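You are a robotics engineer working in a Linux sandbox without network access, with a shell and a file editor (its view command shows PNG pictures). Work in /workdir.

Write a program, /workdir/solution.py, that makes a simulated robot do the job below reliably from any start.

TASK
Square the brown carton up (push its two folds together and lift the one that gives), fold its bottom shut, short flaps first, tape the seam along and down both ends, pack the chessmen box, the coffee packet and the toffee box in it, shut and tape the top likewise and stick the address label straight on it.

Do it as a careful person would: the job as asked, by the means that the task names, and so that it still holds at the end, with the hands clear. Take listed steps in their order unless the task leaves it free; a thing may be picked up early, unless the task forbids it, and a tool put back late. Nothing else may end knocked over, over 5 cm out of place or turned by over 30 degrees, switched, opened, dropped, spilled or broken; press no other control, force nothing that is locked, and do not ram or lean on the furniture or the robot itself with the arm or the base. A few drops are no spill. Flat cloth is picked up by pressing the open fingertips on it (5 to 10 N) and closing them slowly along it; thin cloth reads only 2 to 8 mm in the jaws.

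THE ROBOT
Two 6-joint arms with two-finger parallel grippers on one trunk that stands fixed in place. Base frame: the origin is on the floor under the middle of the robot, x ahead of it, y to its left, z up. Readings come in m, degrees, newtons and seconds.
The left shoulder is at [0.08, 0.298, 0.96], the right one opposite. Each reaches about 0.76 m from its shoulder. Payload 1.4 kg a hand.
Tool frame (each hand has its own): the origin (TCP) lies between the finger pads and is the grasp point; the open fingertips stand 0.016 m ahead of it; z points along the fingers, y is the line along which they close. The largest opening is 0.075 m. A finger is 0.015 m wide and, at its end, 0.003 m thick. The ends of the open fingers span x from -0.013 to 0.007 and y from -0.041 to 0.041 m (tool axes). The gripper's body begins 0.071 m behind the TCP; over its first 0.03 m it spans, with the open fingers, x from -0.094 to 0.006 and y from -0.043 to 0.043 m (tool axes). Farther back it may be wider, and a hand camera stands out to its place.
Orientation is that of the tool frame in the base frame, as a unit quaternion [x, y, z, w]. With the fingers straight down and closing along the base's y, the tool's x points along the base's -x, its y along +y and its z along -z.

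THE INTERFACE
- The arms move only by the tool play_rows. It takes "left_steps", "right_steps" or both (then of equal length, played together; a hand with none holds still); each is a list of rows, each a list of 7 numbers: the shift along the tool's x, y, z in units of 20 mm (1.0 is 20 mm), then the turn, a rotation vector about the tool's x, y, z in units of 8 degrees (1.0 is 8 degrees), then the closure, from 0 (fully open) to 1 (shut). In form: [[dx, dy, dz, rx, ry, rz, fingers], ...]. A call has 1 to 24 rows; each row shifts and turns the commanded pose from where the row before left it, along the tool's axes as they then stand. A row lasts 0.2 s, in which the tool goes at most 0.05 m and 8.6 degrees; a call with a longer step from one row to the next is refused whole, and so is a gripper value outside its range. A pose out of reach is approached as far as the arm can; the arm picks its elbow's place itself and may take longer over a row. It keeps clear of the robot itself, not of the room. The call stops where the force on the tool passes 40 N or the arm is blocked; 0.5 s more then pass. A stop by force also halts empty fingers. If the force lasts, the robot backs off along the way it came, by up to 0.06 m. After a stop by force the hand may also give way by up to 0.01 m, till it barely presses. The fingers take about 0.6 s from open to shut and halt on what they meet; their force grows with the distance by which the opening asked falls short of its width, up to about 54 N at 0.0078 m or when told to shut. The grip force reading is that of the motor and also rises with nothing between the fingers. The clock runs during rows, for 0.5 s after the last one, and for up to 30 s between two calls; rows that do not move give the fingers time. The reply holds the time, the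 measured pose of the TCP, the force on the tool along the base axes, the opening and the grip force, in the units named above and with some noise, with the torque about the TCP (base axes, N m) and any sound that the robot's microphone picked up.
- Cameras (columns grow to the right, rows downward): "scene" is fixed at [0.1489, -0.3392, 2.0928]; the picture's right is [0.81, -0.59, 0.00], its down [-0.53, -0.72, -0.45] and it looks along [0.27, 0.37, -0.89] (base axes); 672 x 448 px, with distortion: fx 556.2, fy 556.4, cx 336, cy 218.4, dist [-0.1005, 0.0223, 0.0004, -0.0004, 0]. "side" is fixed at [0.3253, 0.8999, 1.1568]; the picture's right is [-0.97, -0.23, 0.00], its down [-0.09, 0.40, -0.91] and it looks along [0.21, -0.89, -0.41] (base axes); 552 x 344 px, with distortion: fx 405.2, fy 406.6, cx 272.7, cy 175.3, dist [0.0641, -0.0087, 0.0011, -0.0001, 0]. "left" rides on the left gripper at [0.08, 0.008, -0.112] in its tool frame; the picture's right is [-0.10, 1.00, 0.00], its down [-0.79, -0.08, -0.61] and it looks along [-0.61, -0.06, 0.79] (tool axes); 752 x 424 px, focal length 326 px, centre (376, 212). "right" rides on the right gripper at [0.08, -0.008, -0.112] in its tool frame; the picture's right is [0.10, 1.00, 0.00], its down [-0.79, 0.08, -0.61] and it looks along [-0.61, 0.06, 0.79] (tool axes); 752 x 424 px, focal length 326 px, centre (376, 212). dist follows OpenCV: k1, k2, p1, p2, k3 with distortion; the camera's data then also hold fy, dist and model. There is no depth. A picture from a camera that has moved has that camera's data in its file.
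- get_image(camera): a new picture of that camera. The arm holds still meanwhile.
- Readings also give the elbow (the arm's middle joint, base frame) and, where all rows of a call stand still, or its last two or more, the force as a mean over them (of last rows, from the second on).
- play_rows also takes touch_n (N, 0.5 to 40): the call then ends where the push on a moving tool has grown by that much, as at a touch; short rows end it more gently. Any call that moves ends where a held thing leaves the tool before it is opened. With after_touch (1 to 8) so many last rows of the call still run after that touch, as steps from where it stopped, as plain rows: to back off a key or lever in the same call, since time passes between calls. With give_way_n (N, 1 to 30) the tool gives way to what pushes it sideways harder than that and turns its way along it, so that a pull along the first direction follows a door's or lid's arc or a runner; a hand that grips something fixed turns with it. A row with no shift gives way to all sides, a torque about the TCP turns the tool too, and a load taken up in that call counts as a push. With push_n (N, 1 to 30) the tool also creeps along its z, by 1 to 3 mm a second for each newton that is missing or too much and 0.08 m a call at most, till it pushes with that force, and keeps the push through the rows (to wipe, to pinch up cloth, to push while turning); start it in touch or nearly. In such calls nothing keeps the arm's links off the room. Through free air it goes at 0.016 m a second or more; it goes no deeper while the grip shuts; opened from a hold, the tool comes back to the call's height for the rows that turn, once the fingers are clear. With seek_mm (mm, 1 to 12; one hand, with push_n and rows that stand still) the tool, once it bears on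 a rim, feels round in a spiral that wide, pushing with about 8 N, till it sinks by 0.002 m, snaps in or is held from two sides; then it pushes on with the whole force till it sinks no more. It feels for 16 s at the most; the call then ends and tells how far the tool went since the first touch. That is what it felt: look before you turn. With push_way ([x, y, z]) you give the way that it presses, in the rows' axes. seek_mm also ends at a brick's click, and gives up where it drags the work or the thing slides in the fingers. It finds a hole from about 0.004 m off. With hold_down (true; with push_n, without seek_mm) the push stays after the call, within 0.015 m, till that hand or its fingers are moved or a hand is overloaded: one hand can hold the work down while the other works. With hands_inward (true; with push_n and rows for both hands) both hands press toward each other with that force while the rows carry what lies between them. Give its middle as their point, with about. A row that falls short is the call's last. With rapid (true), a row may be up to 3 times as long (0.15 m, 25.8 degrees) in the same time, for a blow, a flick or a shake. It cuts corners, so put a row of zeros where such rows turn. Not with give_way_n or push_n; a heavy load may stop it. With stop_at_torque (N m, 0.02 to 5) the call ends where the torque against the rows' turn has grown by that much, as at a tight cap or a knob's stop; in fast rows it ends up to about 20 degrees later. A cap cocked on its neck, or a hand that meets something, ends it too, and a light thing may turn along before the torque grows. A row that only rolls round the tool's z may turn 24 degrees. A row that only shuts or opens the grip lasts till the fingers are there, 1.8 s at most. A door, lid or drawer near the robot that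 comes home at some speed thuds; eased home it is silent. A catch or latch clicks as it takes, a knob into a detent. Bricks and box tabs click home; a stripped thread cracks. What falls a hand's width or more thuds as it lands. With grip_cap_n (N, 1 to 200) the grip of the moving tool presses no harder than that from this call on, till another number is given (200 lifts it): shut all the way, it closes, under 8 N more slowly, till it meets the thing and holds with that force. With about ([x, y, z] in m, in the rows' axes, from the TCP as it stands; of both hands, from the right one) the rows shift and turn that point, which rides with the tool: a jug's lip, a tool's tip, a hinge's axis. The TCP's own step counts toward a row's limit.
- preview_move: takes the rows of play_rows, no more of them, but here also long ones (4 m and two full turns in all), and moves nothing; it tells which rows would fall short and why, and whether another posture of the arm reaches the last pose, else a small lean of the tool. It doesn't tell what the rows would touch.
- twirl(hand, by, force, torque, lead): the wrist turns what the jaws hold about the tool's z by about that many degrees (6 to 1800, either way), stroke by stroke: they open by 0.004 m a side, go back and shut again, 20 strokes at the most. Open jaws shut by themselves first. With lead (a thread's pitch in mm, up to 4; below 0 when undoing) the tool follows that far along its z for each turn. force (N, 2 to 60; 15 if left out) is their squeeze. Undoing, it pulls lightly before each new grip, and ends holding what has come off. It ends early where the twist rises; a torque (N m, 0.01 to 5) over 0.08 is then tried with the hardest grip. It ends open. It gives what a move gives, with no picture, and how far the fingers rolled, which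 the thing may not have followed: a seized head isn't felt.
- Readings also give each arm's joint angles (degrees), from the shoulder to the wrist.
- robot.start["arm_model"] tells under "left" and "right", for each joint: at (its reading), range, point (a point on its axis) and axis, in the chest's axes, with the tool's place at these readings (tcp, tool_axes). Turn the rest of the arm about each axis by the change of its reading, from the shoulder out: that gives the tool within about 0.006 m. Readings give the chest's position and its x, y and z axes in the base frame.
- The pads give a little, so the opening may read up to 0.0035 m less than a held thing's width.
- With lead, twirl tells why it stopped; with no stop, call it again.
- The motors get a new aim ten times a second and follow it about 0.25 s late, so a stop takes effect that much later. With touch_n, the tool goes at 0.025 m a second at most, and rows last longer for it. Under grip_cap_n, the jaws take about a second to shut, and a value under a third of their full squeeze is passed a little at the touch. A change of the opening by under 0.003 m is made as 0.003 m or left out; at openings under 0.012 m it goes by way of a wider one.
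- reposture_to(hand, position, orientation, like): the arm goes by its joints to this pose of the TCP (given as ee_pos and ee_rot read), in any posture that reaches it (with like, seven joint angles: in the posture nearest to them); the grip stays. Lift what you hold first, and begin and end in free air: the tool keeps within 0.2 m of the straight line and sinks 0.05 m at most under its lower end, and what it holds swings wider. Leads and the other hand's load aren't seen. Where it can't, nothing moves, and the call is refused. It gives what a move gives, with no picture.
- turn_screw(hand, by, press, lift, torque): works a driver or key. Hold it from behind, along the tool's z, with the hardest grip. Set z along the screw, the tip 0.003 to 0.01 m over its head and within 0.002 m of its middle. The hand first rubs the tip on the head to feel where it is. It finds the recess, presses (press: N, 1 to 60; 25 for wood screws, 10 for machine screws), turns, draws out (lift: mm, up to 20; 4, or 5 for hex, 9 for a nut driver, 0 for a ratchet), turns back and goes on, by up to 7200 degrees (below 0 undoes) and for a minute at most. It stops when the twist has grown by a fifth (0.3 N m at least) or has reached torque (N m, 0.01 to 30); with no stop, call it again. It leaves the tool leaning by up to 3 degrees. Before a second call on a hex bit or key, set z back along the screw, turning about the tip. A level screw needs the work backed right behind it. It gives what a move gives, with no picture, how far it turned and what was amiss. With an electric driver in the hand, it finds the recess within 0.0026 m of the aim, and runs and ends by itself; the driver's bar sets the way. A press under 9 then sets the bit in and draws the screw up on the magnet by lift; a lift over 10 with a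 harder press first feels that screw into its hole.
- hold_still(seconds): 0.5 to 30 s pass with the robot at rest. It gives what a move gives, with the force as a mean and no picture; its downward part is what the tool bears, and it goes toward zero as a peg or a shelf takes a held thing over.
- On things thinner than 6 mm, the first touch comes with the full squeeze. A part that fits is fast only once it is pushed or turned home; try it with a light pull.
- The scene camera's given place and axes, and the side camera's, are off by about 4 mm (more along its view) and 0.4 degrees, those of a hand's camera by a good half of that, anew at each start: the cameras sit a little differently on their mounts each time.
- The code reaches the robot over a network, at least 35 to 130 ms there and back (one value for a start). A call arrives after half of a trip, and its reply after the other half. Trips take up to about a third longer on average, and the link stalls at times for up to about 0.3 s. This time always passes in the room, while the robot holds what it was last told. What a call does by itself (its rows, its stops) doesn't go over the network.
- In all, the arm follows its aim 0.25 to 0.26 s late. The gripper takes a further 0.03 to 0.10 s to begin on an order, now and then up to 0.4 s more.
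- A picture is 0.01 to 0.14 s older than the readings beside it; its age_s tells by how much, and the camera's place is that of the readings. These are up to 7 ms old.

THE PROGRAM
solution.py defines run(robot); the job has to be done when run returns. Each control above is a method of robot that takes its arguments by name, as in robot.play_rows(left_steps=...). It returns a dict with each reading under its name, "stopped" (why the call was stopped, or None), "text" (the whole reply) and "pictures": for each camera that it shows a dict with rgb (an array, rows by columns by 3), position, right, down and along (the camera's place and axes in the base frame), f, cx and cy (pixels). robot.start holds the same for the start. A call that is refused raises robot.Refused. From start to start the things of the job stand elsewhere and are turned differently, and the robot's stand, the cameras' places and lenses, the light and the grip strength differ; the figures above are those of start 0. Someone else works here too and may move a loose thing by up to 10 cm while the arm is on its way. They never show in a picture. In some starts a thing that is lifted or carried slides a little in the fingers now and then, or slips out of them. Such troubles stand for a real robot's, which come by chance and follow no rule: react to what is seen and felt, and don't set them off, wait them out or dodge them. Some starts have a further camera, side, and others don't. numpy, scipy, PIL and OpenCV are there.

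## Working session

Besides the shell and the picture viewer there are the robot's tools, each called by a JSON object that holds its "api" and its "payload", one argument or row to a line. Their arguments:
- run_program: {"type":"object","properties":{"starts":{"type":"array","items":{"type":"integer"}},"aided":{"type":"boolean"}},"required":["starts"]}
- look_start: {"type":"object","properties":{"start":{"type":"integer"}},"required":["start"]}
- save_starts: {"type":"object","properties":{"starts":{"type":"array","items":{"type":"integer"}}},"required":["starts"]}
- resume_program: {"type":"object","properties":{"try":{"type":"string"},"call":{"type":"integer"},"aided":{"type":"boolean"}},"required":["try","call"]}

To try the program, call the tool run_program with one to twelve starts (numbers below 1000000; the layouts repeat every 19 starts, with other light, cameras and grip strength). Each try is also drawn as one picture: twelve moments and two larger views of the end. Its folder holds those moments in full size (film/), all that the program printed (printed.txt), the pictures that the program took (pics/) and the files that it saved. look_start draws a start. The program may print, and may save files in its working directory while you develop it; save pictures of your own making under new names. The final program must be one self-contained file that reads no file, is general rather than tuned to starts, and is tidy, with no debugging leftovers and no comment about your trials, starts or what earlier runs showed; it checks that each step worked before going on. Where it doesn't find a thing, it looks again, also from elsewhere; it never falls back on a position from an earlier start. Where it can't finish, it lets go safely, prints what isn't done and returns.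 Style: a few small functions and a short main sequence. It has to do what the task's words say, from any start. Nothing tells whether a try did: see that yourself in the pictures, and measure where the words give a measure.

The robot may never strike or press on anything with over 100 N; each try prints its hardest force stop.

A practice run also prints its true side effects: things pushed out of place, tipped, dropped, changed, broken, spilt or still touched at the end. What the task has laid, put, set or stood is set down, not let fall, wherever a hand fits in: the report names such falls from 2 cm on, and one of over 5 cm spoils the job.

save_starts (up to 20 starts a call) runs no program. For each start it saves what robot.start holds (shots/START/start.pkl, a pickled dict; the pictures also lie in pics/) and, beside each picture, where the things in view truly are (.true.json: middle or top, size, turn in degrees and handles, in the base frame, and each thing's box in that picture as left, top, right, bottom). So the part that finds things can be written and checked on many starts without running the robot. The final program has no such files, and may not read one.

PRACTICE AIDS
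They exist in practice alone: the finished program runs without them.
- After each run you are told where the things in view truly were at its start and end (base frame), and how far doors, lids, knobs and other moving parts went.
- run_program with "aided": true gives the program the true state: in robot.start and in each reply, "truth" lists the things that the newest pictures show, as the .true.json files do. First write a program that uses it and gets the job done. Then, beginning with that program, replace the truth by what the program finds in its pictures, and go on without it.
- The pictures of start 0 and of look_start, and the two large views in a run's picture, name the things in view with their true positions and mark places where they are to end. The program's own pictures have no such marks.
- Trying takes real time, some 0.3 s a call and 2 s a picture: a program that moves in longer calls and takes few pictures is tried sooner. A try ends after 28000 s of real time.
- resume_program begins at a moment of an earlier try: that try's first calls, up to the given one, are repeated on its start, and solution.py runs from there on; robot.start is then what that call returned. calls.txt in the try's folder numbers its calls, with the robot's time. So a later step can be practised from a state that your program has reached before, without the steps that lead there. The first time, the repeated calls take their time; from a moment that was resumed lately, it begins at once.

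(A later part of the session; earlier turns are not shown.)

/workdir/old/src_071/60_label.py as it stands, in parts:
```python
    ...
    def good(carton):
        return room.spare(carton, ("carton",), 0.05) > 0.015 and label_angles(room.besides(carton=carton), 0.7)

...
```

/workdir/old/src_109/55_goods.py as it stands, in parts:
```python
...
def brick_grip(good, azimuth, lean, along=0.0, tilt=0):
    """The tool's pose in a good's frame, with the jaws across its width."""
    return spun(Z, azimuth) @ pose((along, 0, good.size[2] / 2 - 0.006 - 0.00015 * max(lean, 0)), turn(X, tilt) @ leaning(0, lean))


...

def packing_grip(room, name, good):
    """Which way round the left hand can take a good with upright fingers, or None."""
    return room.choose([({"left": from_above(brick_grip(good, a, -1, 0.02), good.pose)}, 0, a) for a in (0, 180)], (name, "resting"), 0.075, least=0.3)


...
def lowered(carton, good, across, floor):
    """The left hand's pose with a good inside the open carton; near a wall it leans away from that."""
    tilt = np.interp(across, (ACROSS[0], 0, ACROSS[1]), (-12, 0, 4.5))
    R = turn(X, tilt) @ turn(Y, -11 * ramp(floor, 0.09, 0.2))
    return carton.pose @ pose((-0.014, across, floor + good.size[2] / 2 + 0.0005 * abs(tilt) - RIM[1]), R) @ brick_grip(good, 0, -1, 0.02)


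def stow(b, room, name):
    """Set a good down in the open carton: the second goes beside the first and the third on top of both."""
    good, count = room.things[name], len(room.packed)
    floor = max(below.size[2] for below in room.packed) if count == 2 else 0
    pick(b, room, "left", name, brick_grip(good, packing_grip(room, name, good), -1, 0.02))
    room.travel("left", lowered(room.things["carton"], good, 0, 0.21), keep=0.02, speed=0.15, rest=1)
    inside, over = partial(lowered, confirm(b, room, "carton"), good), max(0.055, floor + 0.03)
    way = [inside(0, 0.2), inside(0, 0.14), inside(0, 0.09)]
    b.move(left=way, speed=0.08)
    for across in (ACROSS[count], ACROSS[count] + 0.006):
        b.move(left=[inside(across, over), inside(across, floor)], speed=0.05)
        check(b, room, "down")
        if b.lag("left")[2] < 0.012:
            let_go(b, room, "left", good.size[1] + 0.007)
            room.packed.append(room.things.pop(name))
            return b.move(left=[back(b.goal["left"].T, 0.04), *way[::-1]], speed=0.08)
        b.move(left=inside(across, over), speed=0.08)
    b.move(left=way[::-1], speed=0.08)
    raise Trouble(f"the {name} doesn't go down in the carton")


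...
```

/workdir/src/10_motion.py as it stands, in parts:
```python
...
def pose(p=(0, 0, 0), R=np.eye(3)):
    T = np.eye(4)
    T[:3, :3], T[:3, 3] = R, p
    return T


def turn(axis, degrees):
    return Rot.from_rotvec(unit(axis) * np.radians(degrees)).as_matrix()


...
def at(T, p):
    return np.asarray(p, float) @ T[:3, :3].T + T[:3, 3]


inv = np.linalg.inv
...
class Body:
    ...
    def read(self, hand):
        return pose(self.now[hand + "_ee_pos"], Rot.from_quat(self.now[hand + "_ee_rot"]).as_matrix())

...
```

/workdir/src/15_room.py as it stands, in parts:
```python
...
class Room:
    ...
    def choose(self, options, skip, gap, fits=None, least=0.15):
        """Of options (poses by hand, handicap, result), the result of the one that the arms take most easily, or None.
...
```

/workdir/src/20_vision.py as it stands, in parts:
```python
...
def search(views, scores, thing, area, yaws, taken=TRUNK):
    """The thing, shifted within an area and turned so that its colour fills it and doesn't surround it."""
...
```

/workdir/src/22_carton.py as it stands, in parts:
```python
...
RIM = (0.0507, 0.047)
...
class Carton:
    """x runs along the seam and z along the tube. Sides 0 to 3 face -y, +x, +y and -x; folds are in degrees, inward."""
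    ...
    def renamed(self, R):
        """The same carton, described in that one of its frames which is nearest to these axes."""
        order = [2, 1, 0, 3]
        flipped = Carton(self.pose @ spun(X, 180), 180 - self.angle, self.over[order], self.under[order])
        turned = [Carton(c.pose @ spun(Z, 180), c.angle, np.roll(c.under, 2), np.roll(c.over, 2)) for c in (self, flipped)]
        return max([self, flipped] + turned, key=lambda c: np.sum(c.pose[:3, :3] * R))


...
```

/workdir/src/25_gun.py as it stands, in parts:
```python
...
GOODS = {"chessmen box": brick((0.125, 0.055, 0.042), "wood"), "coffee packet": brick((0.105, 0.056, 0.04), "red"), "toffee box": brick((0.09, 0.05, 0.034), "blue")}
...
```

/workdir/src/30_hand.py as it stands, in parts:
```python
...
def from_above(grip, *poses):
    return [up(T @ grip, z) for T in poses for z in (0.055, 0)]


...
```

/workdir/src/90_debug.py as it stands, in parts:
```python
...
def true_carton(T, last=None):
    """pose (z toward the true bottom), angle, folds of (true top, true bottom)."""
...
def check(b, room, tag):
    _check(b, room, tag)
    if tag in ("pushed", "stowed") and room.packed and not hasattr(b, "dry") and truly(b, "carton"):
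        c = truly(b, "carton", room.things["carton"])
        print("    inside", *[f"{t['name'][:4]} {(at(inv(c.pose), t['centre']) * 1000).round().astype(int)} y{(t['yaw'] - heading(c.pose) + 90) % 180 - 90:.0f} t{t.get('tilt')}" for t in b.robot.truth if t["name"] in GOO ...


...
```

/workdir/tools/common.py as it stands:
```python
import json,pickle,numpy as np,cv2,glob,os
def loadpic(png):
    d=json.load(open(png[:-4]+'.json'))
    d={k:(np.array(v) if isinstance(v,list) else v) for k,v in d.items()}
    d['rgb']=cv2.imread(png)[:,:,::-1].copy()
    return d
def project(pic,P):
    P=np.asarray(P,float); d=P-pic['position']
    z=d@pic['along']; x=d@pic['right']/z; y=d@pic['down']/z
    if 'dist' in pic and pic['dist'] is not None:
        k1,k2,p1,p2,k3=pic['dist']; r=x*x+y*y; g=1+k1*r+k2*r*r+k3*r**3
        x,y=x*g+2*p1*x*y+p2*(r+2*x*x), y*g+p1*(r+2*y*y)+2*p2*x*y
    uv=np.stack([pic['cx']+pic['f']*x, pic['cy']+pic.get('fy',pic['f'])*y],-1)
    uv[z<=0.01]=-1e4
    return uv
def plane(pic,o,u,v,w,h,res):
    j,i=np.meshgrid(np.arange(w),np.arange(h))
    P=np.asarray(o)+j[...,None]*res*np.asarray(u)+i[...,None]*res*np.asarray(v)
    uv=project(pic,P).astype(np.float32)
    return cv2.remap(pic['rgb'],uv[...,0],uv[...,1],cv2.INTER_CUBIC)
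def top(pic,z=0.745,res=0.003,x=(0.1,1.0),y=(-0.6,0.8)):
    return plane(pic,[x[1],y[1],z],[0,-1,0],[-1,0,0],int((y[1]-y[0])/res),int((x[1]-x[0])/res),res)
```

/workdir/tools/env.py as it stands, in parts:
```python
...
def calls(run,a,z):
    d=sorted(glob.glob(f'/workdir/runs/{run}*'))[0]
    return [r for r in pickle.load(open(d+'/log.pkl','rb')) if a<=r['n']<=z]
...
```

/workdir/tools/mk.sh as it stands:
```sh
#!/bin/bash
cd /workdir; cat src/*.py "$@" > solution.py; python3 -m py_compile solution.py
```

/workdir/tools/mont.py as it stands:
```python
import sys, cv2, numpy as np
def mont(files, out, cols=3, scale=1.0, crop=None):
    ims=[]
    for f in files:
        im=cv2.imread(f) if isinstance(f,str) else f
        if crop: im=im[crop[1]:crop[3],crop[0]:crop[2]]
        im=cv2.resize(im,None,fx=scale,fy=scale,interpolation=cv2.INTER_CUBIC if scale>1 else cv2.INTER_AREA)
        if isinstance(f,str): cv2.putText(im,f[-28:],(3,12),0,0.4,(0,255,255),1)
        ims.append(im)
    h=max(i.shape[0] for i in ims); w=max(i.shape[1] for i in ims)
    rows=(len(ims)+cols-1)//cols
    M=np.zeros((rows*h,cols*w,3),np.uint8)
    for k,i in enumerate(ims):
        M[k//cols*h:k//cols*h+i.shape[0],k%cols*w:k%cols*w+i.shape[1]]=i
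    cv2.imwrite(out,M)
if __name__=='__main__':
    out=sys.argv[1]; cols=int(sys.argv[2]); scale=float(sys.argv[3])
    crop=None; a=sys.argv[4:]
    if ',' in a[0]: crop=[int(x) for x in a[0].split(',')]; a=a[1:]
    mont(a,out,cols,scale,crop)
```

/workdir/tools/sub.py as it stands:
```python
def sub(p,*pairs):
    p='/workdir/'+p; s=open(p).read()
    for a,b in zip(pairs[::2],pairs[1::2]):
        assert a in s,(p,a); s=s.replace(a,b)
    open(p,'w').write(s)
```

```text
truly, at the end (base frame, m): brown carton middle [0.471, 0.062, 0.792], turned -133.0 degrees; address label middle [0.432, 0.094, 0.845], turned -43.0 degrees; brown carton back top flap middle [0.387, 0.141, 0.843], turned to 90.3 degrees (shut 90.0, open 0.0); brown carton left top flap middle [0.465, 0.168, 0.838], turned to 91.2 degrees (shut 90.0, open 0.0); brown carton back wall middle [0.359, 0.167, 0.792], turned to 90.0 degrees (shut 90.0, open 0.0); label feeder middle [0.409, -0.122, 0.777], turned -58.0 degrees; brown carton left wall middle [0.491, 0.196, 0.792], turned to 90.0 degrees (shut 90.0, open 0.0); brown carton front top flap middle [0.443, 0.088, 0.843], turned to 90.3 degrees (shut 90.0, open 0.0); brown carton right top flap middle [0.364, 0.061, 0.839], turned to 90.0 degrees (shut 90.0, open 0.0); brown carton back bottom flap middle [0.387, 0.141, 0.742], turned to 90.0 degrees (shut 90.0, open 0.0); brown carton right wall middle [0.338, 0.033, 0.792], turned to 90.0 degrees (shut 90.0, open 0.0); red tape gun middle [0.592, 0.507, 0.769], turned 14.0 degrees
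truly, parts that move: brown carton back bottom flap turns from 90 (shut) to 0 (open) degrees: 0 at the start, -12 to 90.3 on the way, 90 at the end; brown carton front bottom flap turns from 90 (shut) to 0 (open) degrees: 0 at the start, -0.9 to 90.6 on the way, 90.2 at the end; brown carton left bottom flap turns from 90 (shut) to 0 (open) degrees: 0 at the start, 0 to 148.3 on the way, 89.7 at the end; brown carton back wall turns from 90 (shut) to 0 (open) degrees: 178 at the start, 45 to 178 on the way, 90 at the end; brown carton right bottom flap turns from 90 (shut) to 0 (open) degrees: -0 at the start, -0 to 96.8 on the way, 89.9 at the end; brown carton left wall turns from 90 (shut) to 0 (open) degrees: 2 at the start, 2 to 135 on the way, 90 at the end; brown carton right wall turns from 90 (shut) to 0 (open) degrees: 2 at the start, 2 to 135 on the way, 90 at the end; brown carton back top flap turns from 90 (shut) to 0 (open) degrees: 0 at the start, -0.5 to 90.4 on the way, 90.3 at the end
Trouble: stopped in row 2 (right hand): the force on the tool passed its limit at 40 N (the readings are from after the stop); the commanded pose is now the measured one
Trouble: stopped in row 3 (right hand): the force on the tool passed its limit at 40 N (the readings are from after the stop); the commanded pose is now the measured one
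```

```bash
cd /workdir && head -3 runs/110_start170/calls.txt | cut -c1-300; grep -n -i "stop\|block" runs/110_start170/calls.txt runs/110_start185/calls.txt runs/110_start189/calls.txt | cut -c1-260 | head -20; cat src/45_fold.py
```

```text
1 3.2 s play_rows
2 6.6 s play_rows
3 6.7 s get_image


def pusher(carton, side, fold, along, R, finger=0.0, out=0.058):
    """A fingertip that pushes on the outside of a flap; R is in the carton's axes."""
    flap = carton.flap(side, fold)
    T = tip(at(flap, (along, -CARD - 0.003, out)), carton.pose[:3, :3] @ R, (0.002, finger, TIP - 0.002))
    return Step(T, (6, 4)[side % 2] * ramp(fold, -1, 10) * flap[:3, 1])


def on_far_flap(carton, fold):
    R = leaning(0, np.interp(fold, (0, 90, 170), (0, 15, 30)), np.interp(fold, (30, 90), (-28, -8)))
    return pusher(carton, 1, fold, np.interp(fold, (32, 52, 90), (-0.053, -0.04, -0.005)), R)


def on_left_flap(carton, fold):
    return pusher(carton, 2, fold, 0.075, leaning(-90, np.interp(fold, (-20, 20), (40, 50))))


def astride(carton, fold):
    """The right hand, open around its long flap, with the inner finger on the near short flap."""
    return pusher(carton, 3, fold, 0.065, HOLD[:3, :3], out=0.05)


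def holder(carton, along, aside=-0.005):
    """The right hand's pose with a fingertip on each shut flap."""
    return carton.pose @ tip((along, aside, TOP), leaning(52, 59), (0.007, 0, TIP))


def bracing(step, push, axis):
    """A step of the hand that holds the carton, with most of the other hand's push along an axis taken up."""
    return Step(step.T, step.wrench[:3] - 0.75 * (push.wrench[:3] @ axis) * axis)


def fold_far(b, room):
    """The left hand starts the far short flap in its jaws and then creases it so far in that it stays level."""
    c = room.things["carton"]
    upright, aside = c.flap(0, 0) @ HOLD, c.flap(0, -12) @ HOLD
    folds = np.linspace(8, (165 if c.under[0] < 45 else 156) + 8 * (c.over[1] > 60), 17)
    if c.over[1] < 25:
        way = [c.flap(1, a) @ on_flap(-0.005, 0.053, 38, 1) for a in np.linspace(c.over[1], 57, 6)]
        b.closure["left"] = 0.3
        room.travel("left", back(way[0], 0.05), keep=0.02)
        b.move(left=way[0], speed=0.08)
        clamp(b, "left", CARD)
        b.move(left=way, right=[blend(upright, aside, s) for s in np.linspace(0, 1, 6)], spin=25)
        b.wait(4)
        c.over[1] = 30
        b.move(left=way[3], right=upright)
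        b.grip("left", 0.6, 2)
        b.move(left=back(way[3], 0.05), speed=0.1)
    b.closure["left"] = 1
    way = [on_far_flap(c, a) for a in folds]
    room.travel("left", way[0].T, keep=0.02)
    c.over[1] = 88
    held = [bracing(Step(blend(upright, aside, ramp(a, 80, 120))), push, c.pose[:3, 0]) for a, push in zip(folds, way)]
    for part in (slice(9), slice(9, None)):
        b.move(left=way[part], right=held[part], speed=0.07)
        check(b, room, "flap 1")
        if (b.lag("left") - b.lag("right")) @ c.pose[:3, 0] > 0.02:
            c.over[1] = 16
            b.move(left=way[0].T, right=upright, speed=0.07)
            raise Trouble("the far short flap jams")
    b.wait(10)
    b.move(left=[way[-3].T, way[-6].T, back(way[-7].T, 0.1)], right=[aside, upright], speed=0.1)


def fold_near(b, room):
    """The left hand creases the near short flap; the right one holds it down until the left long flap lies over it."""
    c = room.things["carton"]
    way = [pusher(c, 3, a, -0.025, leaning(-90, np.interp(a, (30, 90), (45, 27)), np.interp(a, (30, 90), (0, -20)))) for a in range(-20, 101, 10)]
    room.travel("left", up(way[0].T, 0.03), keep=0.02)
    c.over[3] = 55
    b.move(left=way, speed=0.07)
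    check(b, room, "flap 3")
    b.move(left=back(way[-3].T, 0.1))
    way = [on_left_flap(c, a) for a in range(-20, 91, 10)]
    room.travel("left", way[0].T, keep=0.02)
    b.closure["right"] = 0.63
    b.move(right=c.flap(0, 0) @ pose(0.012 * Y) @ HOLD, speed=0.03)
    b.move(right=[up(astride(c, 20).T, 0.01), astride(c, 20).T, astride(c, 40).T] + [astride(c, a) for a in range(60, 101, 10)], speed=0.08)
    check(b, room, "astride")
    held = [bracing(astride(c, 100), push, c.pose[:3, 1]) for push in way]
    b.move(left=way[:9], right=held[:9], speed=0.07)
    check(b, room, "started")
    if (b.lag("left") - b.lag("right")) @ c.pose[:3, 1] > 0.028:
        b.move(left=way[0], right=held[0], speed=0.07)
        raise Trouble("the long flap catches on a short one")
    c.over[2:] = 50, 80
    b.move(left=way[9:], right=held[9:], speed=0.07)
    check(b, room, "flap 2")
    b.move(left=[s.T for s in way[:4:-1]], speed=0.1)


def fold_long(b, room):
    """The left hand presses its long flap down, the right one folds the other and then holds both."""
    c = room.things["carton"]
    way = [pusher(c, 2, a, -0.085, leaning(-95, 55)).T for a in range(30, 91, 15)]
    b.closure["left"] = 1
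    room.travel("left", way[0], keep=0.01)
    c.over[1:] = 90
    b.move(left=way + [Step(way[-1], -15 * Z)], speed=0.1)
    check(b, room, "again")
    if c.over[0] < 15:
        way = [c.flap(0, a) @ on_flap(-0.055, 0.053, -58, -1) for a in range(0, 51, 10)]
        b.move(right=[c.flap(0, 0) @ pose(0.012 * Y * (b.closure["right"] < 1)) @ HOLD, way[0]], speed=0.08)
        clamp(b, "right", CARD)
        b.move(right=way, spin=25)
        c.over[0] = 26
        b.move(right=way[3])
        b.grip("right", 0.6, 2)
        b.move(right=pose(0.04 * c.flap(0, 30)[:3, 2]) @ way[3])
    way = [pusher(c, 0, a, np.interp(a, (40, 90), (0.06, 0.07)), leaning(np.interp(a, (20, 90), (25, 52)), 57), finger=-0.039) for a in range(0, 91, 15)]
    b.closure["right"] = 0
    room.travel("right", up(way[0].T, 0.03), keep=0.008)
    c.over[0] = 90
    b.move(right=way + [Step(holder(c, 0.04), -18 * Z)], speed=0.07)
    b.move(left=back(b.goal["left"].T, 0.08))
    check(b, room, "shut")


def fold(b, room):
    """Fold the standing carton's upper end shut, short flaps first. The right hand stays on it."""
    if room.things["carton"].over.max() < 15:
        bring(b, room, room.places["work"].pose)
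    if room.things["carton"].over[0] < 15:
        hold(b, room)
    if room.things["carton"].over[2] < 30:
        fold_far(b, room)
        fold_near(b, room)
    fold_long(b, room)
```

View /workdir/runs/110_start185/film.png

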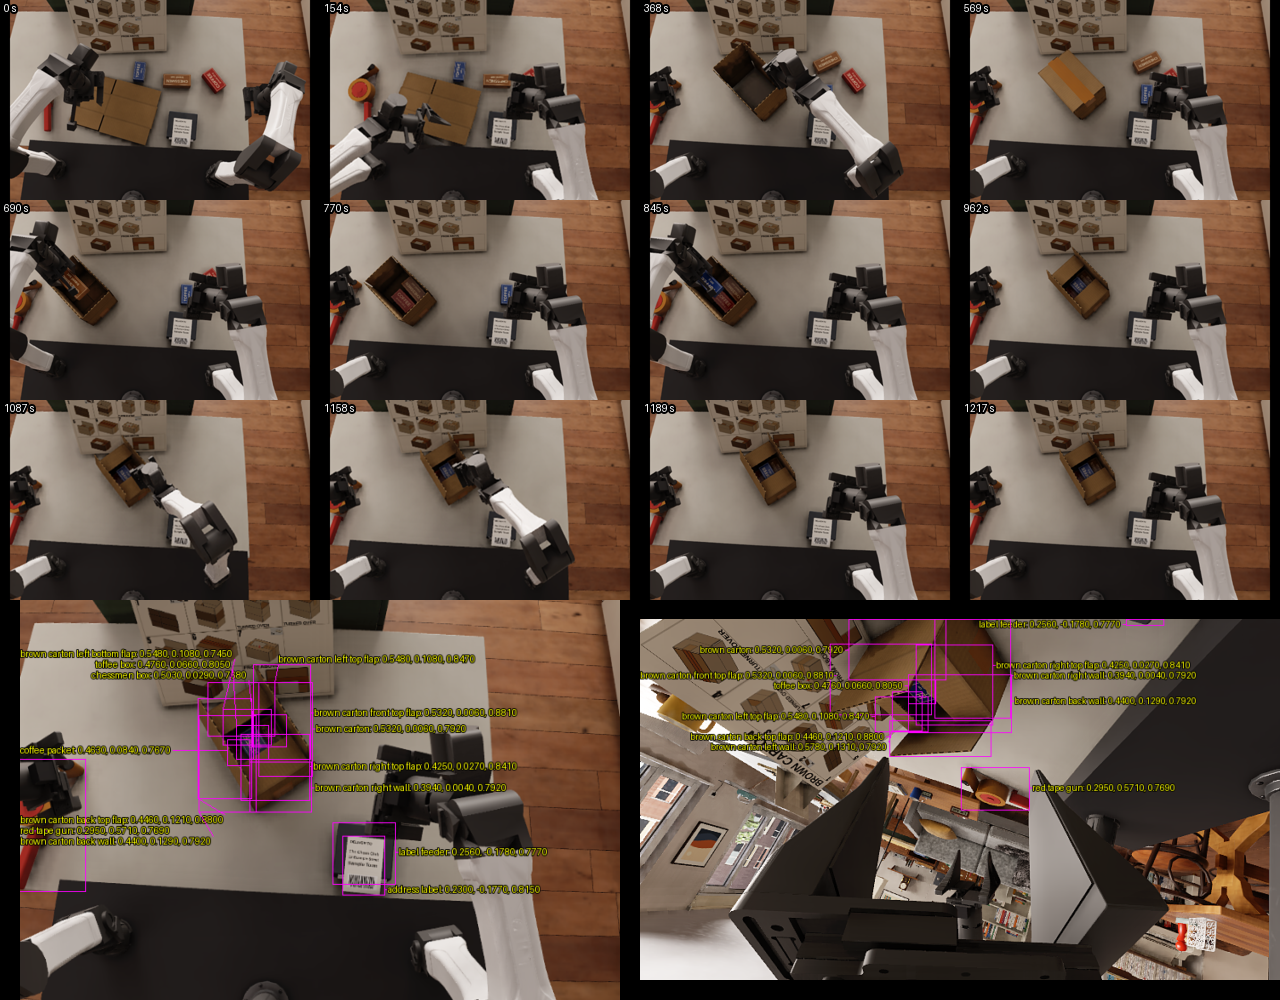

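```bash
cd /workdir && cat > /tmp/off.py <<'EOF'
exec(open('tools/env.py').read())
import re
for d in sorted(glob.glob('runs/08[89]_*')+glob.glob('runs/091_*')):
    txt=open(d+'/printed.txt').read(); L=pickle.load(open(d+'/log.pkl','rb'))
    m=re.search(r'== 11 .*#(\d+)',txt)
    if not m: continue
    k=[int(x) for x in re.findall(r'flap 1 #(\d+)',txt[m.start():])]
    out=[]
    for lo,hi in ((int(m[1]),int(m[1])+8),(k[0]-14,k[0]) if k else (0,0)):
        T={}
        for r in L:
            if lo<=r['n']<=hi:
                for t in r.get('truth') or []: T[t['name']]=t
        try:
            P,a,f=true_carton(T); c=Carton(P,a,*f).renamed(turn(Z,48))
            out.append(' '.join(f"{at(inv(c.pose),T[n]['centre'])[0]*1000:4.0f}" if n in T else '   ?' for n in GOODS))
        except Exception as e: out.append('-')
    print(d[5:],*out,sep=' | ')
EOF
python3 /tmp/off.py 2>&1 | paste - - | cut -c1-140
```

```text
088_start100 |  -14  -17  -23 |  -14  -17  -23	088_start102 |  -13  -12  -10 |  -13  -11  -10
088_start103 |  -12  -15  -11 |  -12  -15  -11	088_start104 |  -16  -16  -15 |  -16  -17  -15
088_start105 |  -14  -13  -14 |  -14  -13  -14	088_start106 |  -15  -18  -14 |  -15    ?  -14
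088_start107 |  -19  -17  -22 |  -18  -16  -22	088_start108 |  -13  -15  -14 |  -13  -15  -14
088_start109 | -188  -17  -16 |    ?  -17  -16	088_start112 |  -14  -17  -20 |  -14  -17  -20
088_start113 |  -13  -11  -14 |  -13  -11  -14	088_start95 |  -13  -16  -16 |  -12  -15  -15
089_start115 |  -18  -14  -13 |  -18  -14  -14	089_start116 |  -17  -19  -14 |  -17  -19  -15
089_start118 |  -13  -16  -16 |  -14  -17  -17	089_start119 |  -13  -18  -20 |  -13  -19  -21
089_start120 |  -13  -15  -16 |  -13  -15  -16	089_start121 |  -13  -18  -21 |  -13  -17  -21
089_start128 |  -11  -15  -14 |  -11  -15  -14	089_start129 |  -17  -12  -11 |  -16  -12  -11
089_start130 |  -14  -14  -12 |  -14  -14  -13	089_start131 |  -11  -18  -20 |  -10  -17  -19
089_start132 |  -13  -16  -14 |  -13  -15  -14	091_start133 |  -14  -18  -17 |  -13  -18  -17
091_start138 |  -17  -19  -15 |  -18  -18  -15	091_start140 |  -12  -23  -15 |  -12  -23  -15
091_start141 |  -11  -16  -14 |  -11  -15  -14	091_start142 |  -15  -17  -13 |  -15  -17  -14
091_start143 |   -9  -13  -14 |  -10  -12  -14	091_start145 |   -9  -17  -13 |   -9  -17  -14
091_start146 |  -13  -12  -12 |  -14  -12  -12	091_start147 |  -16  -15  -16 |  -16  -16  -17
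091_start150 |  -15  -16  -17 |  -15  -16  -16	
```

View /workdir/runs/110_start170/film.png

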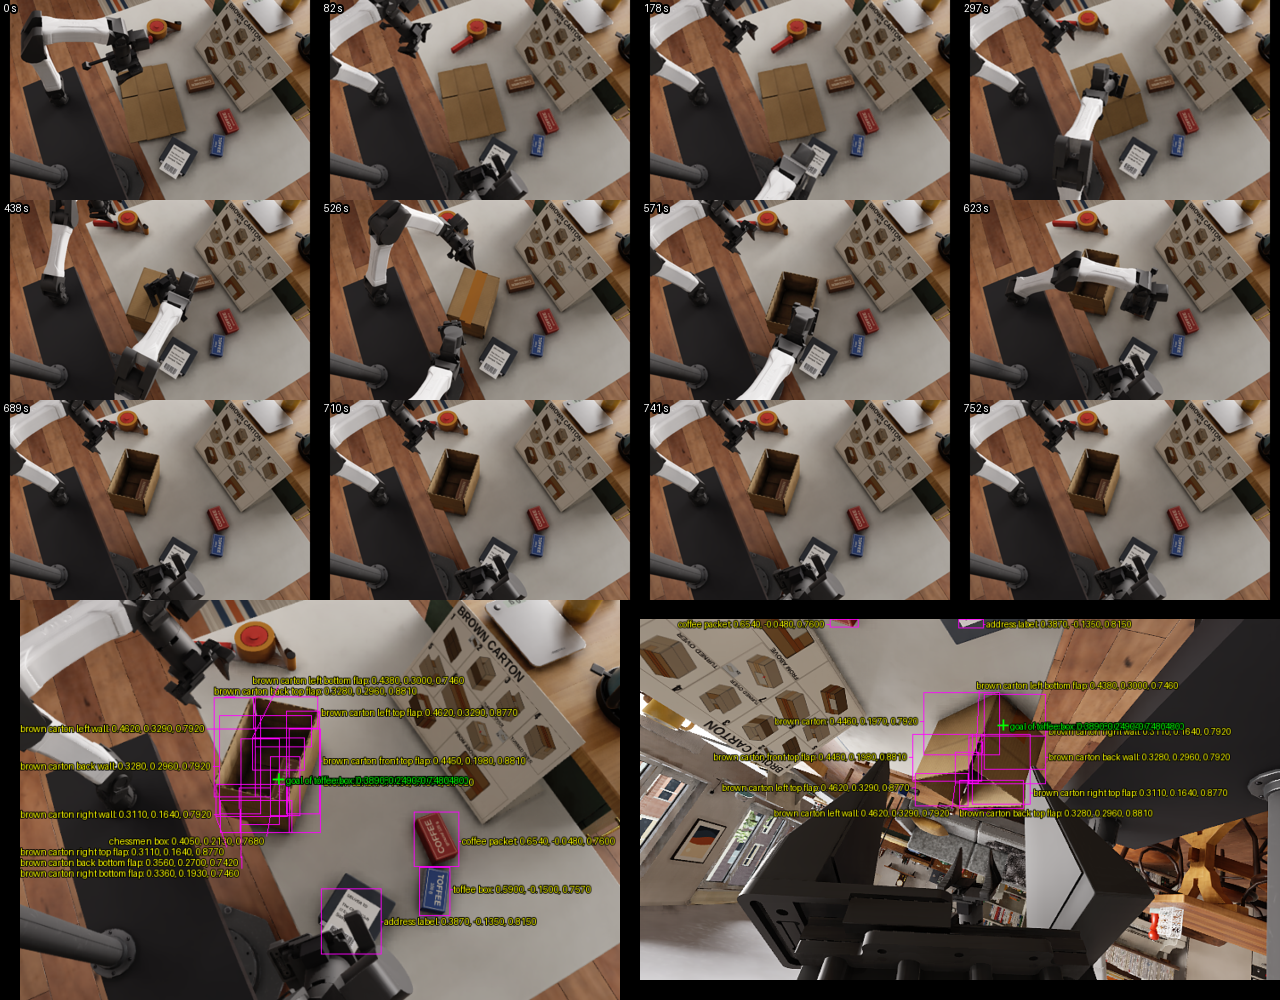

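```bash
cd /workdir && sed -n 1,24p src/40_handle.py; sed -n 51,90p src/40_handle.py; cat > /tmp/e4.py <<'EOF'
exec(open('tools/sub.py').read())
sub('src/55_goods.py',
'''def packing_grip(room, name, good):
    """Which way round the left hand can take a good with upright fingers, or None."""
    return room.choose([({"left": from_above(brick_grip(good, a, -1, 0.02), good.pose)}, 0, a) for a in (0, 180)], (name, "resting"), 0.075, least=0.3)
''',
'''def upright(good, azimuth=0):
    """The grip for packing; it is off the middle, so that the good ends clear of the far short flap's sweep."""
    return brick_grip(good, azimuth, -1, good.size[0] / 4)


def packing_grip(room, name, good):
    """The upright grip in which the left hand can take a good, or None."""
    return room.choose([({"left": from_above(grip, good.pose)}, 0, grip) for grip in (upright(good), upright(good, 180))], (name, "resting"), 0.075, least=0.3)
''',
'pose((-0.014, across, floor + good.size[2] / 2 + 0.0005 * abs(tilt) - RIM[1]), R) @ brick_grip(good, 0, -1, 0.02)',
'pose((-0.024, across, floor + good.size[2] / 2 + 0.0005 * abs(tilt) - RIM[1]), R) @ upright(good)',
'brick_grip(good, packing_grip(room, name, good), -1, 0.02))','packing_grip(room, name, good))')
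sub('src/90_debug.py','if tag in ("pushed", "stowed") and room.packed and','if tag in ("down", "flap 1") and (room.packed or tag == "down") and',
' if t["name"] in GOODS and t["name"] not in room.things])',' if t["name"] in GOODS and np.linalg.norm(t["centre"] - c.pose[:3, 3]) < 0.1])')
EOF
python3 /tmp/e4.py && tools/mk.sh
```

```text
HOLD = on_flap(-0.03, 0.055, -52, -1)
TILT = 24


def low_way(room, carton, goal, hands):
    """Poses of the carton on a low way to the goal that clears the other things and along which the hands(pose) reach."""
    def clear(way):
        return min(distances((LATTICE @ carton.moved(T).boxes()).reshape(-1, 3), others).min() for T in way[1:-1]) / 0.025

    others, options = np.concatenate([thing.solid() for name, thing in room.things.items() if name not in ("carton", "table")]), []
    for lift, x, y in product((0.025, 0.06, 0.095), (0, -0.03, 0.03), (0, 0.025, 0.05, -0.025)):
        way = [set_on(carton, pose(np.sin(np.pi * s) ** 0.5 * np.array([x, y, 0])) @ blend(carton.pose, goal, s), lift).pose for s in np.linspace(0, 1, 9)]
        options.append(({hand: [hands(T)[hand] for T in way] for hand in hands(goal)}, 4 * lift + 2 * np.hypot(x, y), way))
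    way = room.choose(options, ("carton",), 0, clear, least=-9)
    print("   low way", next(k for k, o in enumerate(options) if o[2] is way), room.ease)  # dbg
    return way


def hold(b, room, hand="right", side=0, grip=HOLD):
    """Take the carton by an open flap."""
    b.closure[hand] = 0.4
    room.travel(hand, back(room.things["carton"].flap(side) @ grip, 0.06), keep=0.02, rest=1)


def bring(b, room, place):
    """Slide the carton to a pose, by one of its flaps if a hand can take one."""
    for _ in range(4):
        carton = room.things["carton"] = room.things["carton"].renamed(place[:3, :3])
        goal = set_on(carton, place).pose
        if effort(goal, carton.pose) < 0.065:
            return
        chosen = room.choose(flap_grips(carton, goal), ("carton",), 0.045)
        if not chosen:
            slide(b, room, goal, 5)
            continue
        hand, side, grip, T = chosen
        print("  bring", hand, side, carton, "->", T[:2, 3].round(3), room.ease)  # dbg
        rest(b, room, HANDS[hand == "left"])
        hold(b, room, hand, side, grip)
        room.things["carton"] = room.things["carton"].moved(T)
        end = room.things["carton"].flap(side) @ grip
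        b.move(**{hand: pose(0.007 * unit((end - b.goal[hand].T)[:3, 3] * (1, 1, 0))) @ end}, speed=0.08)
        release(b, room, hand)
        rest(b, room, hand)


def scoop(lying):
    """The right hand's poses before and on the upper flap of the lying carton."""
    T = lying.flap(2, 0) @ pose(0.065 * Z) @ spun(X, TILT) @ pose(-0.065 * Z) @ HOLD
    return [back(T, 0.06), T]


def stand(b, room):
    """Lift the lying carton by its upper flap and stand it on its far end."""
    room.sealed = False
    if room.things["carton"].stands():
        return
    room.things["carton"] = room.things["carton"].renamed(LYING)
    if not room.choose([({"right": scoop(room.things["carton"])}, 0, True)], ("carton",), 0.05, least=0.1):
        bring(b, room, room.homes["carton"])
    b.closure["right"] = 0.35
    room.travel("right", scoop(room.things["carton"])[0], keep=0.015, rest=1)
```

{"api": "run_program", "payload": {
  "starts": [170,189,185],
  "aided": true
}}

```text
start 170: the program ran to its end; ended at 1100 s after 675 calls; force stops 0; side effects: none; picture: runs/111_start170/film.png
truly, at the start (base frame, m): brown carton middle [0.437, 0.249, 0.742], turned -103.0 degrees; chessmen box middle [0.671, 0.142, 0.761], turned 169.0 degrees; brown carton inside top [0.393, 0.259, 0.818], turned -103.0 degrees; coffee packet middle [0.688, -0.078, 0.76], turned 83.0 degrees; toffee box middle [0.59, -0.15, 0.757], turned -128.0 degrees; address label middle [0.387, -0.135, 0.815], turned -58.0 degrees; brown carton front bottom flap middle [0.35, 0.269, 0.742], turned to 0.0 degrees (shut 90.0, open 0.0); brown carton left bottom flap middle [0.362, 0.302, 0.748], turned to 0.0 degrees (shut 90.0, open 0.0); brown carton back bottom flap middle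 [0.316, 0.123, 0.751], turned to 0.0 degrees (shut 90.0, open 0.0); brown carton left wall middle [0.445, 0.283, 0.748], turned to 2.0 degrees (shut 90.0, open 0.0); brown carton right bottom flap middle [0.312, 0.087, 0.744], turned to -0.0 degrees (shut 90.0, open 0.0); brown carton back wall middle [0.403, 0.103, 0.751], turned to 178.0 degrees (shut 90.0, open 0.0); brown carton right wall middle [0.395, 0.068, 0.744], turned to 2.0 degrees (shut 90.0, open 0.0); brown carton left top flap middle [0.527, 0.264, 0.748], turned to 0.0 degrees (shut 90.0, open 0.0); brown carton front top flap middle [0.523, 0.229, 0.742], turned to 0.0 degrees (shut 90.0, open 0.0); brown carton back top flap middle [0.489, 0.083, 0.751], turned to 0.0 degrees (shut 90.0, open 0.0)
truly, at the end (base frame, m): brown carton middle [0.467, 0.062, 0.792], turned -133.0 degrees; address label middle [0.428, 0.094, 0.845], turned -44.0 degrees; brown carton back top flap middle [0.378, 0.136, 0.843], turned to 90.3 degrees (shut 90.0, open 0.0); brown carton left top flap middle [0.46, 0.165, 0.837], turned to 92.8 degrees (shut 90.0, open 0.0); brown carton back wall middle [0.35, 0.162, 0.792], turned to 92.6 degrees (shut 90.0, open 0.0); brown carton left wall middle [0.485, 0.194, 0.792], turned to 87.4 degrees (shut 90.0, open 0.0); label feeder middle [0.409, -0.121, 0.777], turned -58.0 degrees; brown carton front top flap middle [0.439, 0.088, 0.843], turned to 90.3 degrees (shut 90.0, open 0.0); brown carton right top flap middle [0.358, 0.059, 0.839], turned to 90.0 degrees (shut 90.0, open 0.0); brown carton right wall middle [0.333, 0.03, 0.792], turned to 87.4 degrees (shut 90.0, open 0.0); red tape gun middle [0.592, 0.506, 0.769], turned 15.0 degrees
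truly, parts that move: brown carton front bottom flap turns from 90 (shut) to 0 (open) degrees: 0 at the start, -1 to 90.4 on the way, 90.2 at the end; brown carton left bottom flap turns from 90 (shut) to 0 (open) degrees: 0 at the start, 0 to 150.5 on the way, 89.7 at the end; brown carton back bottom flap turns from 90 (shut) to 0 (open) degrees: 0 at the start, -11.7 to 90.3 on the way, 90 at the end; brown carton left wall turns from 90 (shut) to 0 (open) degrees: 2 at the start, 2 to 135 on the way, 87.4 at the end; brown carton right bottom flap turns from 90 (shut) to 0 (open) degrees: -0 at the start, -0 to 97.7 on the way, 89.7 at the end; brown carton back wall turns from 90 (shut) to 0 (open) degrees: 178 at the start, 45 to 178 on the way, 92.6 at the end; brown carton right wall turns from 90 (shut) to 0 (open) degrees: 2 at the start, 2 to 135 on the way, 87.4 at the end; brown carton left top flap turns from 90 (shut) to 0 (open) degrees: 0 at the start, 0 to 153.5 on the way, 92.8 at the end

start 189: the program ran to its end; ended at 1102 s after 671 calls; force stops 0; side effects: none; picture: runs/111_start189/film.png
truly, at the start (base frame, m): brown carton middle [0.437, 0.248, 0.742], turned -103.0 degrees; chessmen box middle [0.671, 0.142, 0.761], turned 169.0 degrees; brown carton inside top [0.393, 0.258, 0.818], turned -103.0 degrees; coffee packet middle [0.688, -0.078, 0.76], turned 83.0 degrees; toffee box middle [0.59, -0.15, 0.757], turned -128.0 degrees; address label middle [0.387, -0.135, 0.815], turned -58.0 degrees; brown carton back bottom flap middle [0.316, 0.122, 0.751], turned to 0.0 degrees (shut 90.0, open 0.0); brown carton front bottom flap middle [0.35, 0.268, 0.742], turned to 0.0 degrees (shut 90.0,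 open 0.0); brown carton left bottom flap middle [0.362, 0.302, 0.748], turned to 0.0 degrees (shut 90.0, open 0.0); brown carton back wall middle [0.403, 0.102, 0.751], turned to 178.0 degrees (shut 90.0, open 0.0); brown carton right bottom flap middle [0.312, 0.087, 0.744], turned to -0.0 degrees (shut 90.0, open 0.0); brown carton left wall middle [0.445, 0.283, 0.748], turned to 2.0 degrees (shut 90.0, open 0.0); brown carton right wall middle [0.395, 0.068, 0.744], turned to 2.0 degrees (shut 90.0, open 0.0); brown carton back top flap middle [0.49, 0.082, 0.751], turned to 0.0 degrees (shut 90.0, open 0.0); brown carton front top flap middle [0.523, 0.228, 0.742], turned to 0.0 degrees (shut 90.0, open 0.0); brown carton left top flap middle [0.528, 0.263, 0.748], turned to 0.0 degrees (shut 90.0, open 0.0)
truly, at the end (base frame, m): brown carton middle [0.473, 0.063, 0.792], turned -134.0 degrees; address label middle [0.434, 0.098, 0.845], turned -44.0 degrees; brown carton back top flap middle [0.385, 0.139, 0.843], turned to 90.3 degrees (shut 90.0, open 0.0); brown carton back wall middle [0.358, 0.165, 0.792], turned to 92.3 degrees (shut 90.0, open 0.0); brown carton left top flap middle [0.467, 0.167, 0.838], turned to 91.0 degrees (shut 90.0, open 0.0); label feeder middle [0.409, -0.122, 0.777], turned -58.0 degrees; brown carton left wall middle [0.492, 0.195, 0.792], turned to 87.7 degrees (shut 90.0, open 0.0); brown carton front top flap middle [0.445, 0.09, 0.843], turned to 90.3 degrees (shut 90.0, open 0.0); brown carton right top flap middle [0.364, 0.062, 0.839], turned to 90.0 degrees (shut 90.0, open 0.0); brown carton back bottom flap middle [0.385, 0.139, 0.742], turned to 90.0 degrees (shut 90.0, open 0.0); brown carton right wall middle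 [0.338, 0.033, 0.792], turned to 87.7 degrees (shut 90.0, open 0.0); red tape gun middle [0.591, 0.508, 0.769], turned 15.0 degrees
truly, parts that move: brown carton back bottom flap turns from 90 (shut) to 0 (open) degrees: 0 at the start, -11.7 to 90.3 on the way, 90 at the end; brown carton front bottom flap turns from 90 (shut) to 0 (open) degrees: 0 at the start, -0.1 to 90.3 on the way, 90.2 at the end; brown carton left bottom flap turns from 90 (shut) to 0 (open) degrees: 0 at the start, 0 to 148.7 on the way, 89.7 at the end; brown carton back wall turns from 90 (shut) to 0 (open) degrees: 178 at the start, 45 to 178 on the way, 92.3 at the end; brown carton right bottom flap turns from 90 (shut) to 0 (open) degrees: -0 at the start, -0 to 95.9 on the way, 89.7 at the end; brown carton left wall turns from 90 (shut) to 0 (open) degrees: 2 at the start, 2 to 135 on the way, 87.7 at the end; brown carton right wall turns from 90 (shut) to 0 (open) degrees: 2 at the start, 2 to 135 on the way, 87.7 at the end; brown carton back top flap turns from 90 (shut) to 0 (open) degrees: 0 at the start, -0.5 to 90.4 on the way, 90.3 at the end

start 185: the program ran to its end; ended at 1300 s after 790 calls; force stops 0; side effects: none; picture: runs/111_start185/film.png
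truly, at the start (base frame, m): brown carton middle [0.356, 0.195, 0.742], turned -103.0 degrees; chessmen box middle [0.47, -0.153, 0.761], turned 91.0 degrees; brown carton inside top [0.313, 0.205, 0.818], turned -103.0 degrees; coffee packet middle [0.48, -0.323, 0.76], turned 38.0 degrees; toffee box middle [0.509, 0.022, 0.757], turned -3.0 degrees; address label middle [0.23, -0.177, 0.815], turned -94.0 degrees; brown carton front bottom flap middle [0.27, 0.216, 0.742], turned to 0.0 degrees (shut 90.0, open 0.0); brown carton left bottom flap middle [0.282, 0.249, 0.748], turned to 0.0 degrees (shut 90.0, open 0.0); brown carton back bottom flap middle [0.235, 0.07, 0.751], turned to 0.0 degrees (shut 90.0, open 0.0); brown carton left wall middle [0.364, 0.229, 0.748], turned to 2.0 degrees (shut 90.0, open 0.0); brown carton back wall middle [0.322, 0.049, 0.751], turned to 178.0 degrees (shut 90.0, open 0.0); brown carton front top flap middle [0.443, 0.175, 0.742], turned to 0.0 degrees (shut 90.0, open 0.0); brown carton left top flap middle [0.447, 0.21, 0.748], turned to 0.0 degrees (shut 90.0, open 0.0); brown carton back top flap middle [0.408, 0.029, 0.751], turned to 0.0 degrees (shut 90.0, open 0.0); label feeder middle [0.256, -0.178, 0.777], turned -94.0 degrees; brown carton right top flap middle [0.397, -0.004, 0.744], turned to -0.0 degrees (shut 90.0, open 0.0)
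truly, at the end (base frame, m): brown carton middle [0.469, 0.076, 0.792], turned -134.0 degrees; address label middle [0.424, 0.106, 0.845], turned -44.0 degrees; brown carton back top flap middle [0.383, 0.153, 0.843], turned to 90.3 degrees (shut 90.0, open 0.0); red tape gun middle [0.354, 0.449, 0.769], turned 10.0 degrees; brown carton back wall middle [0.356, 0.18, 0.792], turned to 91.6 degrees (shut 90.0, open 0.0); brown carton left top flap middle [0.464, 0.18, 0.839], turned to 90.5 degrees (shut 90.0, open 0.0); label feeder middle [0.296, -0.17, 0.777], turned -72.0 degrees; brown carton left wall middle [0.49, 0.208, 0.792], turned to 88.4 degrees (shut 90.0, open 0.0); brown carton front top flap middle [0.442, 0.102, 0.843], turned to 90.3 degrees (shut 90.0, open 0.0); brown carton right top flap middle [0.361, 0.075, 0.839], turned to 90.0 degrees (shut 90.0, open 0.0); brown carton back bottom flap middle [0.383, 0.153, 0.742], turned to 90.0 degrees (shut 90.0, open 0.0); brown carton right wall middle [0.335, 0.047, 0.792], turned to 88.4 degrees (shut 90.0, open 0.0)
truly, parts that move: brown carton front bottom flap turns from 90 (shut) to 0 (open) degrees: 0 at the start, -0.7 to 90.3 on the way, 90 at the end; brown carton left bottom flap turns from 90 (shut) to 0 (open) degrees: 0 at the start, 0 to 143.3 on the way, 89.7 at the end; brown carton back bottom flap turns from 90 (shut) to 0 (open) degrees: 0 at the start, -11.1 to 90.3 on the way, 90 at the end; brown carton left wall turns from 90 (shut) to 0 (open) degrees: 2 at the start, 2 to 135 on the way, 88.4 at the end; brown carton back wall turns from 90 (shut) to 0 (open) degrees: 178 at the start, 45 to 178 on the way, 91.6 at the end; brown carton front top flap turns from 90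 (shut) to 0 (open) degrees: 0 at the start, -10.7 to 90.3 on the way, 90.3 at the end; brown carton left top flap turns from 90 (shut) to 0 (open) degrees: 0 at the start, 0 to 149.9 on the way, 90.5 at the end; brown carton back top flap turns from 90 (shut) to 0 (open) degrees: 0 at the start, -3.7 to 90.4 on the way, 90.3 at the end
```

```bash
cd /workdir; for s in 170 189 185; do echo "## $s"; sed -n '/^== 8/,/^== 12/p' runs/111_start$s/printed.txt | grep "^==\|dragged\|inside\|Trouble\| at \|down\|put\|stop" | sed 's/\[0\.[34][0-9 .]*\] yaw.*ov=\[[0-9 -]*\]//' | cut -c1-130 | uniq; done; cat > /tmp/p.py <<'EOF'
exec(open('tools/env.py').read())
import re
d='runs/110_start170'
C=open(d+'/calls.txt').read().split('\n')
print(' '.join(l.split()[0]+':'+l.split()[1]+l.split()[3][0] for l in C[385:440] if l))
for f in sorted(glob.glob(d+'/pics/*_right.json'),key=lambda f:int(os.path.basename(f).split('_')[0]))[-22:]:
    j=json.load(open(f))
    if abs(j['position'][0]-0.3)>0.08: print(os.path.basename(f),np.round(j['position'],3),np.round(j['along'],2))
EOF
python3 /tmp/p.py
```

```text
## 170
== 8 pack the chessmen box #328 t=588 cpu=41
 put #361  | l [0 1 2] 0d F=[ 3 -2  0] o=54.8 
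 down #384  | l [0 1 2] 0d F=[0 0 6] o=54.8 
    inside ches [-22 -33 -19] y-0 t13
== 9 pack the coffee packet #386 t=664 cpu=46
 dragged #400  | r [ -6   4 -10] 2d F=[ 3 -4 14] o=0.0 
   stop: stopped in row 5 (right hand): the arm was blocked (hand on something 
Trouble: stopped in row 5 (right hand): the arm was blocked (hand on something outside); the commanded pose is now the measured on
   at pack/shift/pick/move/play #413 [75.0, 75.0] snap
 put #434  | r [ 3  4 10] 2d F=[-2 -2  4] o=55.6 
 down #457  | l [ 0 -1  2] 0d F=[0 0 2] o=55.2 
    inside ches [-23 -36 -25] y-1 t0 coff [-23  27 -24] y0 t4
== 10 pack the toffee box #459 t=753 cpu=53
 put #476  | r [0 2 3] 1d F=[-3 -2  0] o=48.9 
 down #498  | l [ 1 -1  1] 0d F=[ 1 -1  1] o=48.9 
    inside ches [-24 -44 -25] y-3 t0 coff [-22  26 -27] y-1 t3 toff [-18  -2  15] y-0 t1
== 11 shut and tape the top #500 t=806 cpu=56
    inside ches [-24 -44 -24] y-3 t0 coff [-22  26 -26] y-2 t3 toff [-18  -2  13] y0 t1
    inside ches [-24 -44 -25] y-3 t0 coff [-22  27 -27] y-1 t3 toff [-18  -2  13] y1 t1
 put #603  | l [-2  0  0] 1d F=[ 0  0 -3] o=21.8 
== 12 stick the label on #612 t=1013 cpu=64
## 189
== 8 pack the chessmen box #313 t=566 cpu=39
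 put #346  | l [ 0 -1  2] 0d F=[-7  6  1] o=55.0 
Trouble: the chessmen box has moved
   at pack/stow/pick/confirm/require #358 [74.9, 74.9] snap
 put #374  | r [2 2 4] 0d F=[0 0 0] o=55.0 
 down #397  | l [ 0 -1  0] 0d F=[-1  0 -1] o=55.0 
    inside ches [-24 -36 -18] y1 t12
== 9 pack the coffee packet #399 t=677 cpu=49
 dragged #413  | r [-11   5  -9] 3d F=[ 6 -3 13] o=0.0 
 put #430  | r [2 3 5] 1d F=[-4 -4  0] o=58.9 
 down #453  | l [-3 -2  2] 1d F=[-5 -1  2] o=55.4 
    inside ches [-25 -37 -25] y1 t0 coff [-26  27 -21] y-0 t5
== 10 pack the toffee box #455 t=753 cpu=55
 put #472  | r [2 2 4] 1d F=[0 0 0] o=49.5 
 down #495  | l [ 0 -2  2] 0d F=[0 0 1] o=49.5 
    inside ches [-26 -44 -25] y-4 t0 coff [-25  26 -26] y-1 t3 toff [-30  -4  15] y0 t1
== 11 shut and tape the top #497 t=807 cpu=59
    inside ches [-27 -44 -24] y-4 t0 coff [-25  27 -26] y-1 t3 toff [-31  -4  13] y0 t1
    inside ches [-27 -44 -25] y-4 t0 coff [-26  26 -26] y-1 t2 toff [-31  -3  13] y0 t1
 put #599  | l [-4  0  1] 0d F=[-4 -4 -3] o=21.8 
== 12 stick the label on #608 t=1013 cpu=66
## 185
== 8 pack the chessmen box #358 t=629 cpu=52
 put #391  | r [2 0 5] 0d F=[-1  1 -1] o=54.9 
 down #415  | l [-1 -2  2] 1d F=[2 0 6] o=54.9 
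    inside ches [-17 -35 -19] y-0 t12
== 9 pack the coffee packet #417 t=703 cpu=56
 put #434  | r [3 0 4] 1d F=[-1  0  2] o=55.3 
 down #457  | l [ 0 -4  2] 1d F=[3 0 4] o=55.3 
    inside ches [-16 -36 -25] y1 t0 coff [-18  28 -24] y-0 t4
== 10 pack the toffee box #459 t=759 cpu=59
 put #476  | r [3 1 5] 1d F=[-1  1  0] o=49.1 
 down #499  | l [-2 -3  1] 1d F=[-1  0  5] o=49.1 
    inside ches [-18 -44 -25] y-3 t0 coff [-18  26 -26] y-0 t0 toff [-25  -1  13] y-0 t1
== 11 shut and tape the top #501 t=816 cpu=63
    inside ches [-18 -44 -25] y-4 t0 coff [-18  26 -26] y-1 t0 toff [-24   0  13] y0 t3
    inside ches [-18 -44 -25] y-3 t0 coff [-18  26 -26] y-0 t0 toff [-25   0  12] y-0 t3
 put #604  | l [-2 -1 -4] 0d F=[0 0 1] o=21.8 
== 12 stick the label on #613 t=1032 cpu=71
386:668.9g 387:669.0g 388:669.2g 389:672.5p 390:673.9p 391:678.5p 392:678.5g 393:678.6g 394:678.7g 395:678.9g 396:681.1p 397:681.8p 398:682.6p 399:683.4r 400:684.3p 401:685.4p 402:686.1r 403:689.3p 404:689.3g 405:689.5g 406:689.6g 407:689.7g 408:694.7p 409:694.8g 410:694.9g 411:695.0g 412:695.2g 413:696.1p 414:699.5p 415:699.6g 416:699.7g 417:699.8g 418:700.0g 419:704.9p 420:704.9g 421:705.1g 422:705.2g 423:705.3g 424:706.2p 425:709.7p 426:709.7g 427:709.9g 428:710.0g 429:710.1g 430:715.6p 431:716.4p 432:717.1p 433:717.9r 434:718.9p 435:719.9p 436:720.6r 437:723.6p 438:723.7g 439:723.8g 440:723.9g
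410_right.json [ 0.624 -0.189  0.918] [ 0.17  0.79 -0.59]
417_right.json [ 0.585 -0.161  0.916] [ 0.17  0.79 -0.59]
424_right.json [ 0.634 -0.176  0.848] [ 0.09  1.   -0.02]
441_right.json [ 0.639 -0.179  0.851] [ 0.08  1.   -0.02]
452_right.json [ 0.633 -0.183  0.846] [ 0.09  1.   -0.02]
475_right.json [ 0.635 -0.181  0.849] [ 0.09  1.   -0.02]
492_right.json [ 0.636 -0.181  0.848] [ 0.09  1.   -0.02]
```

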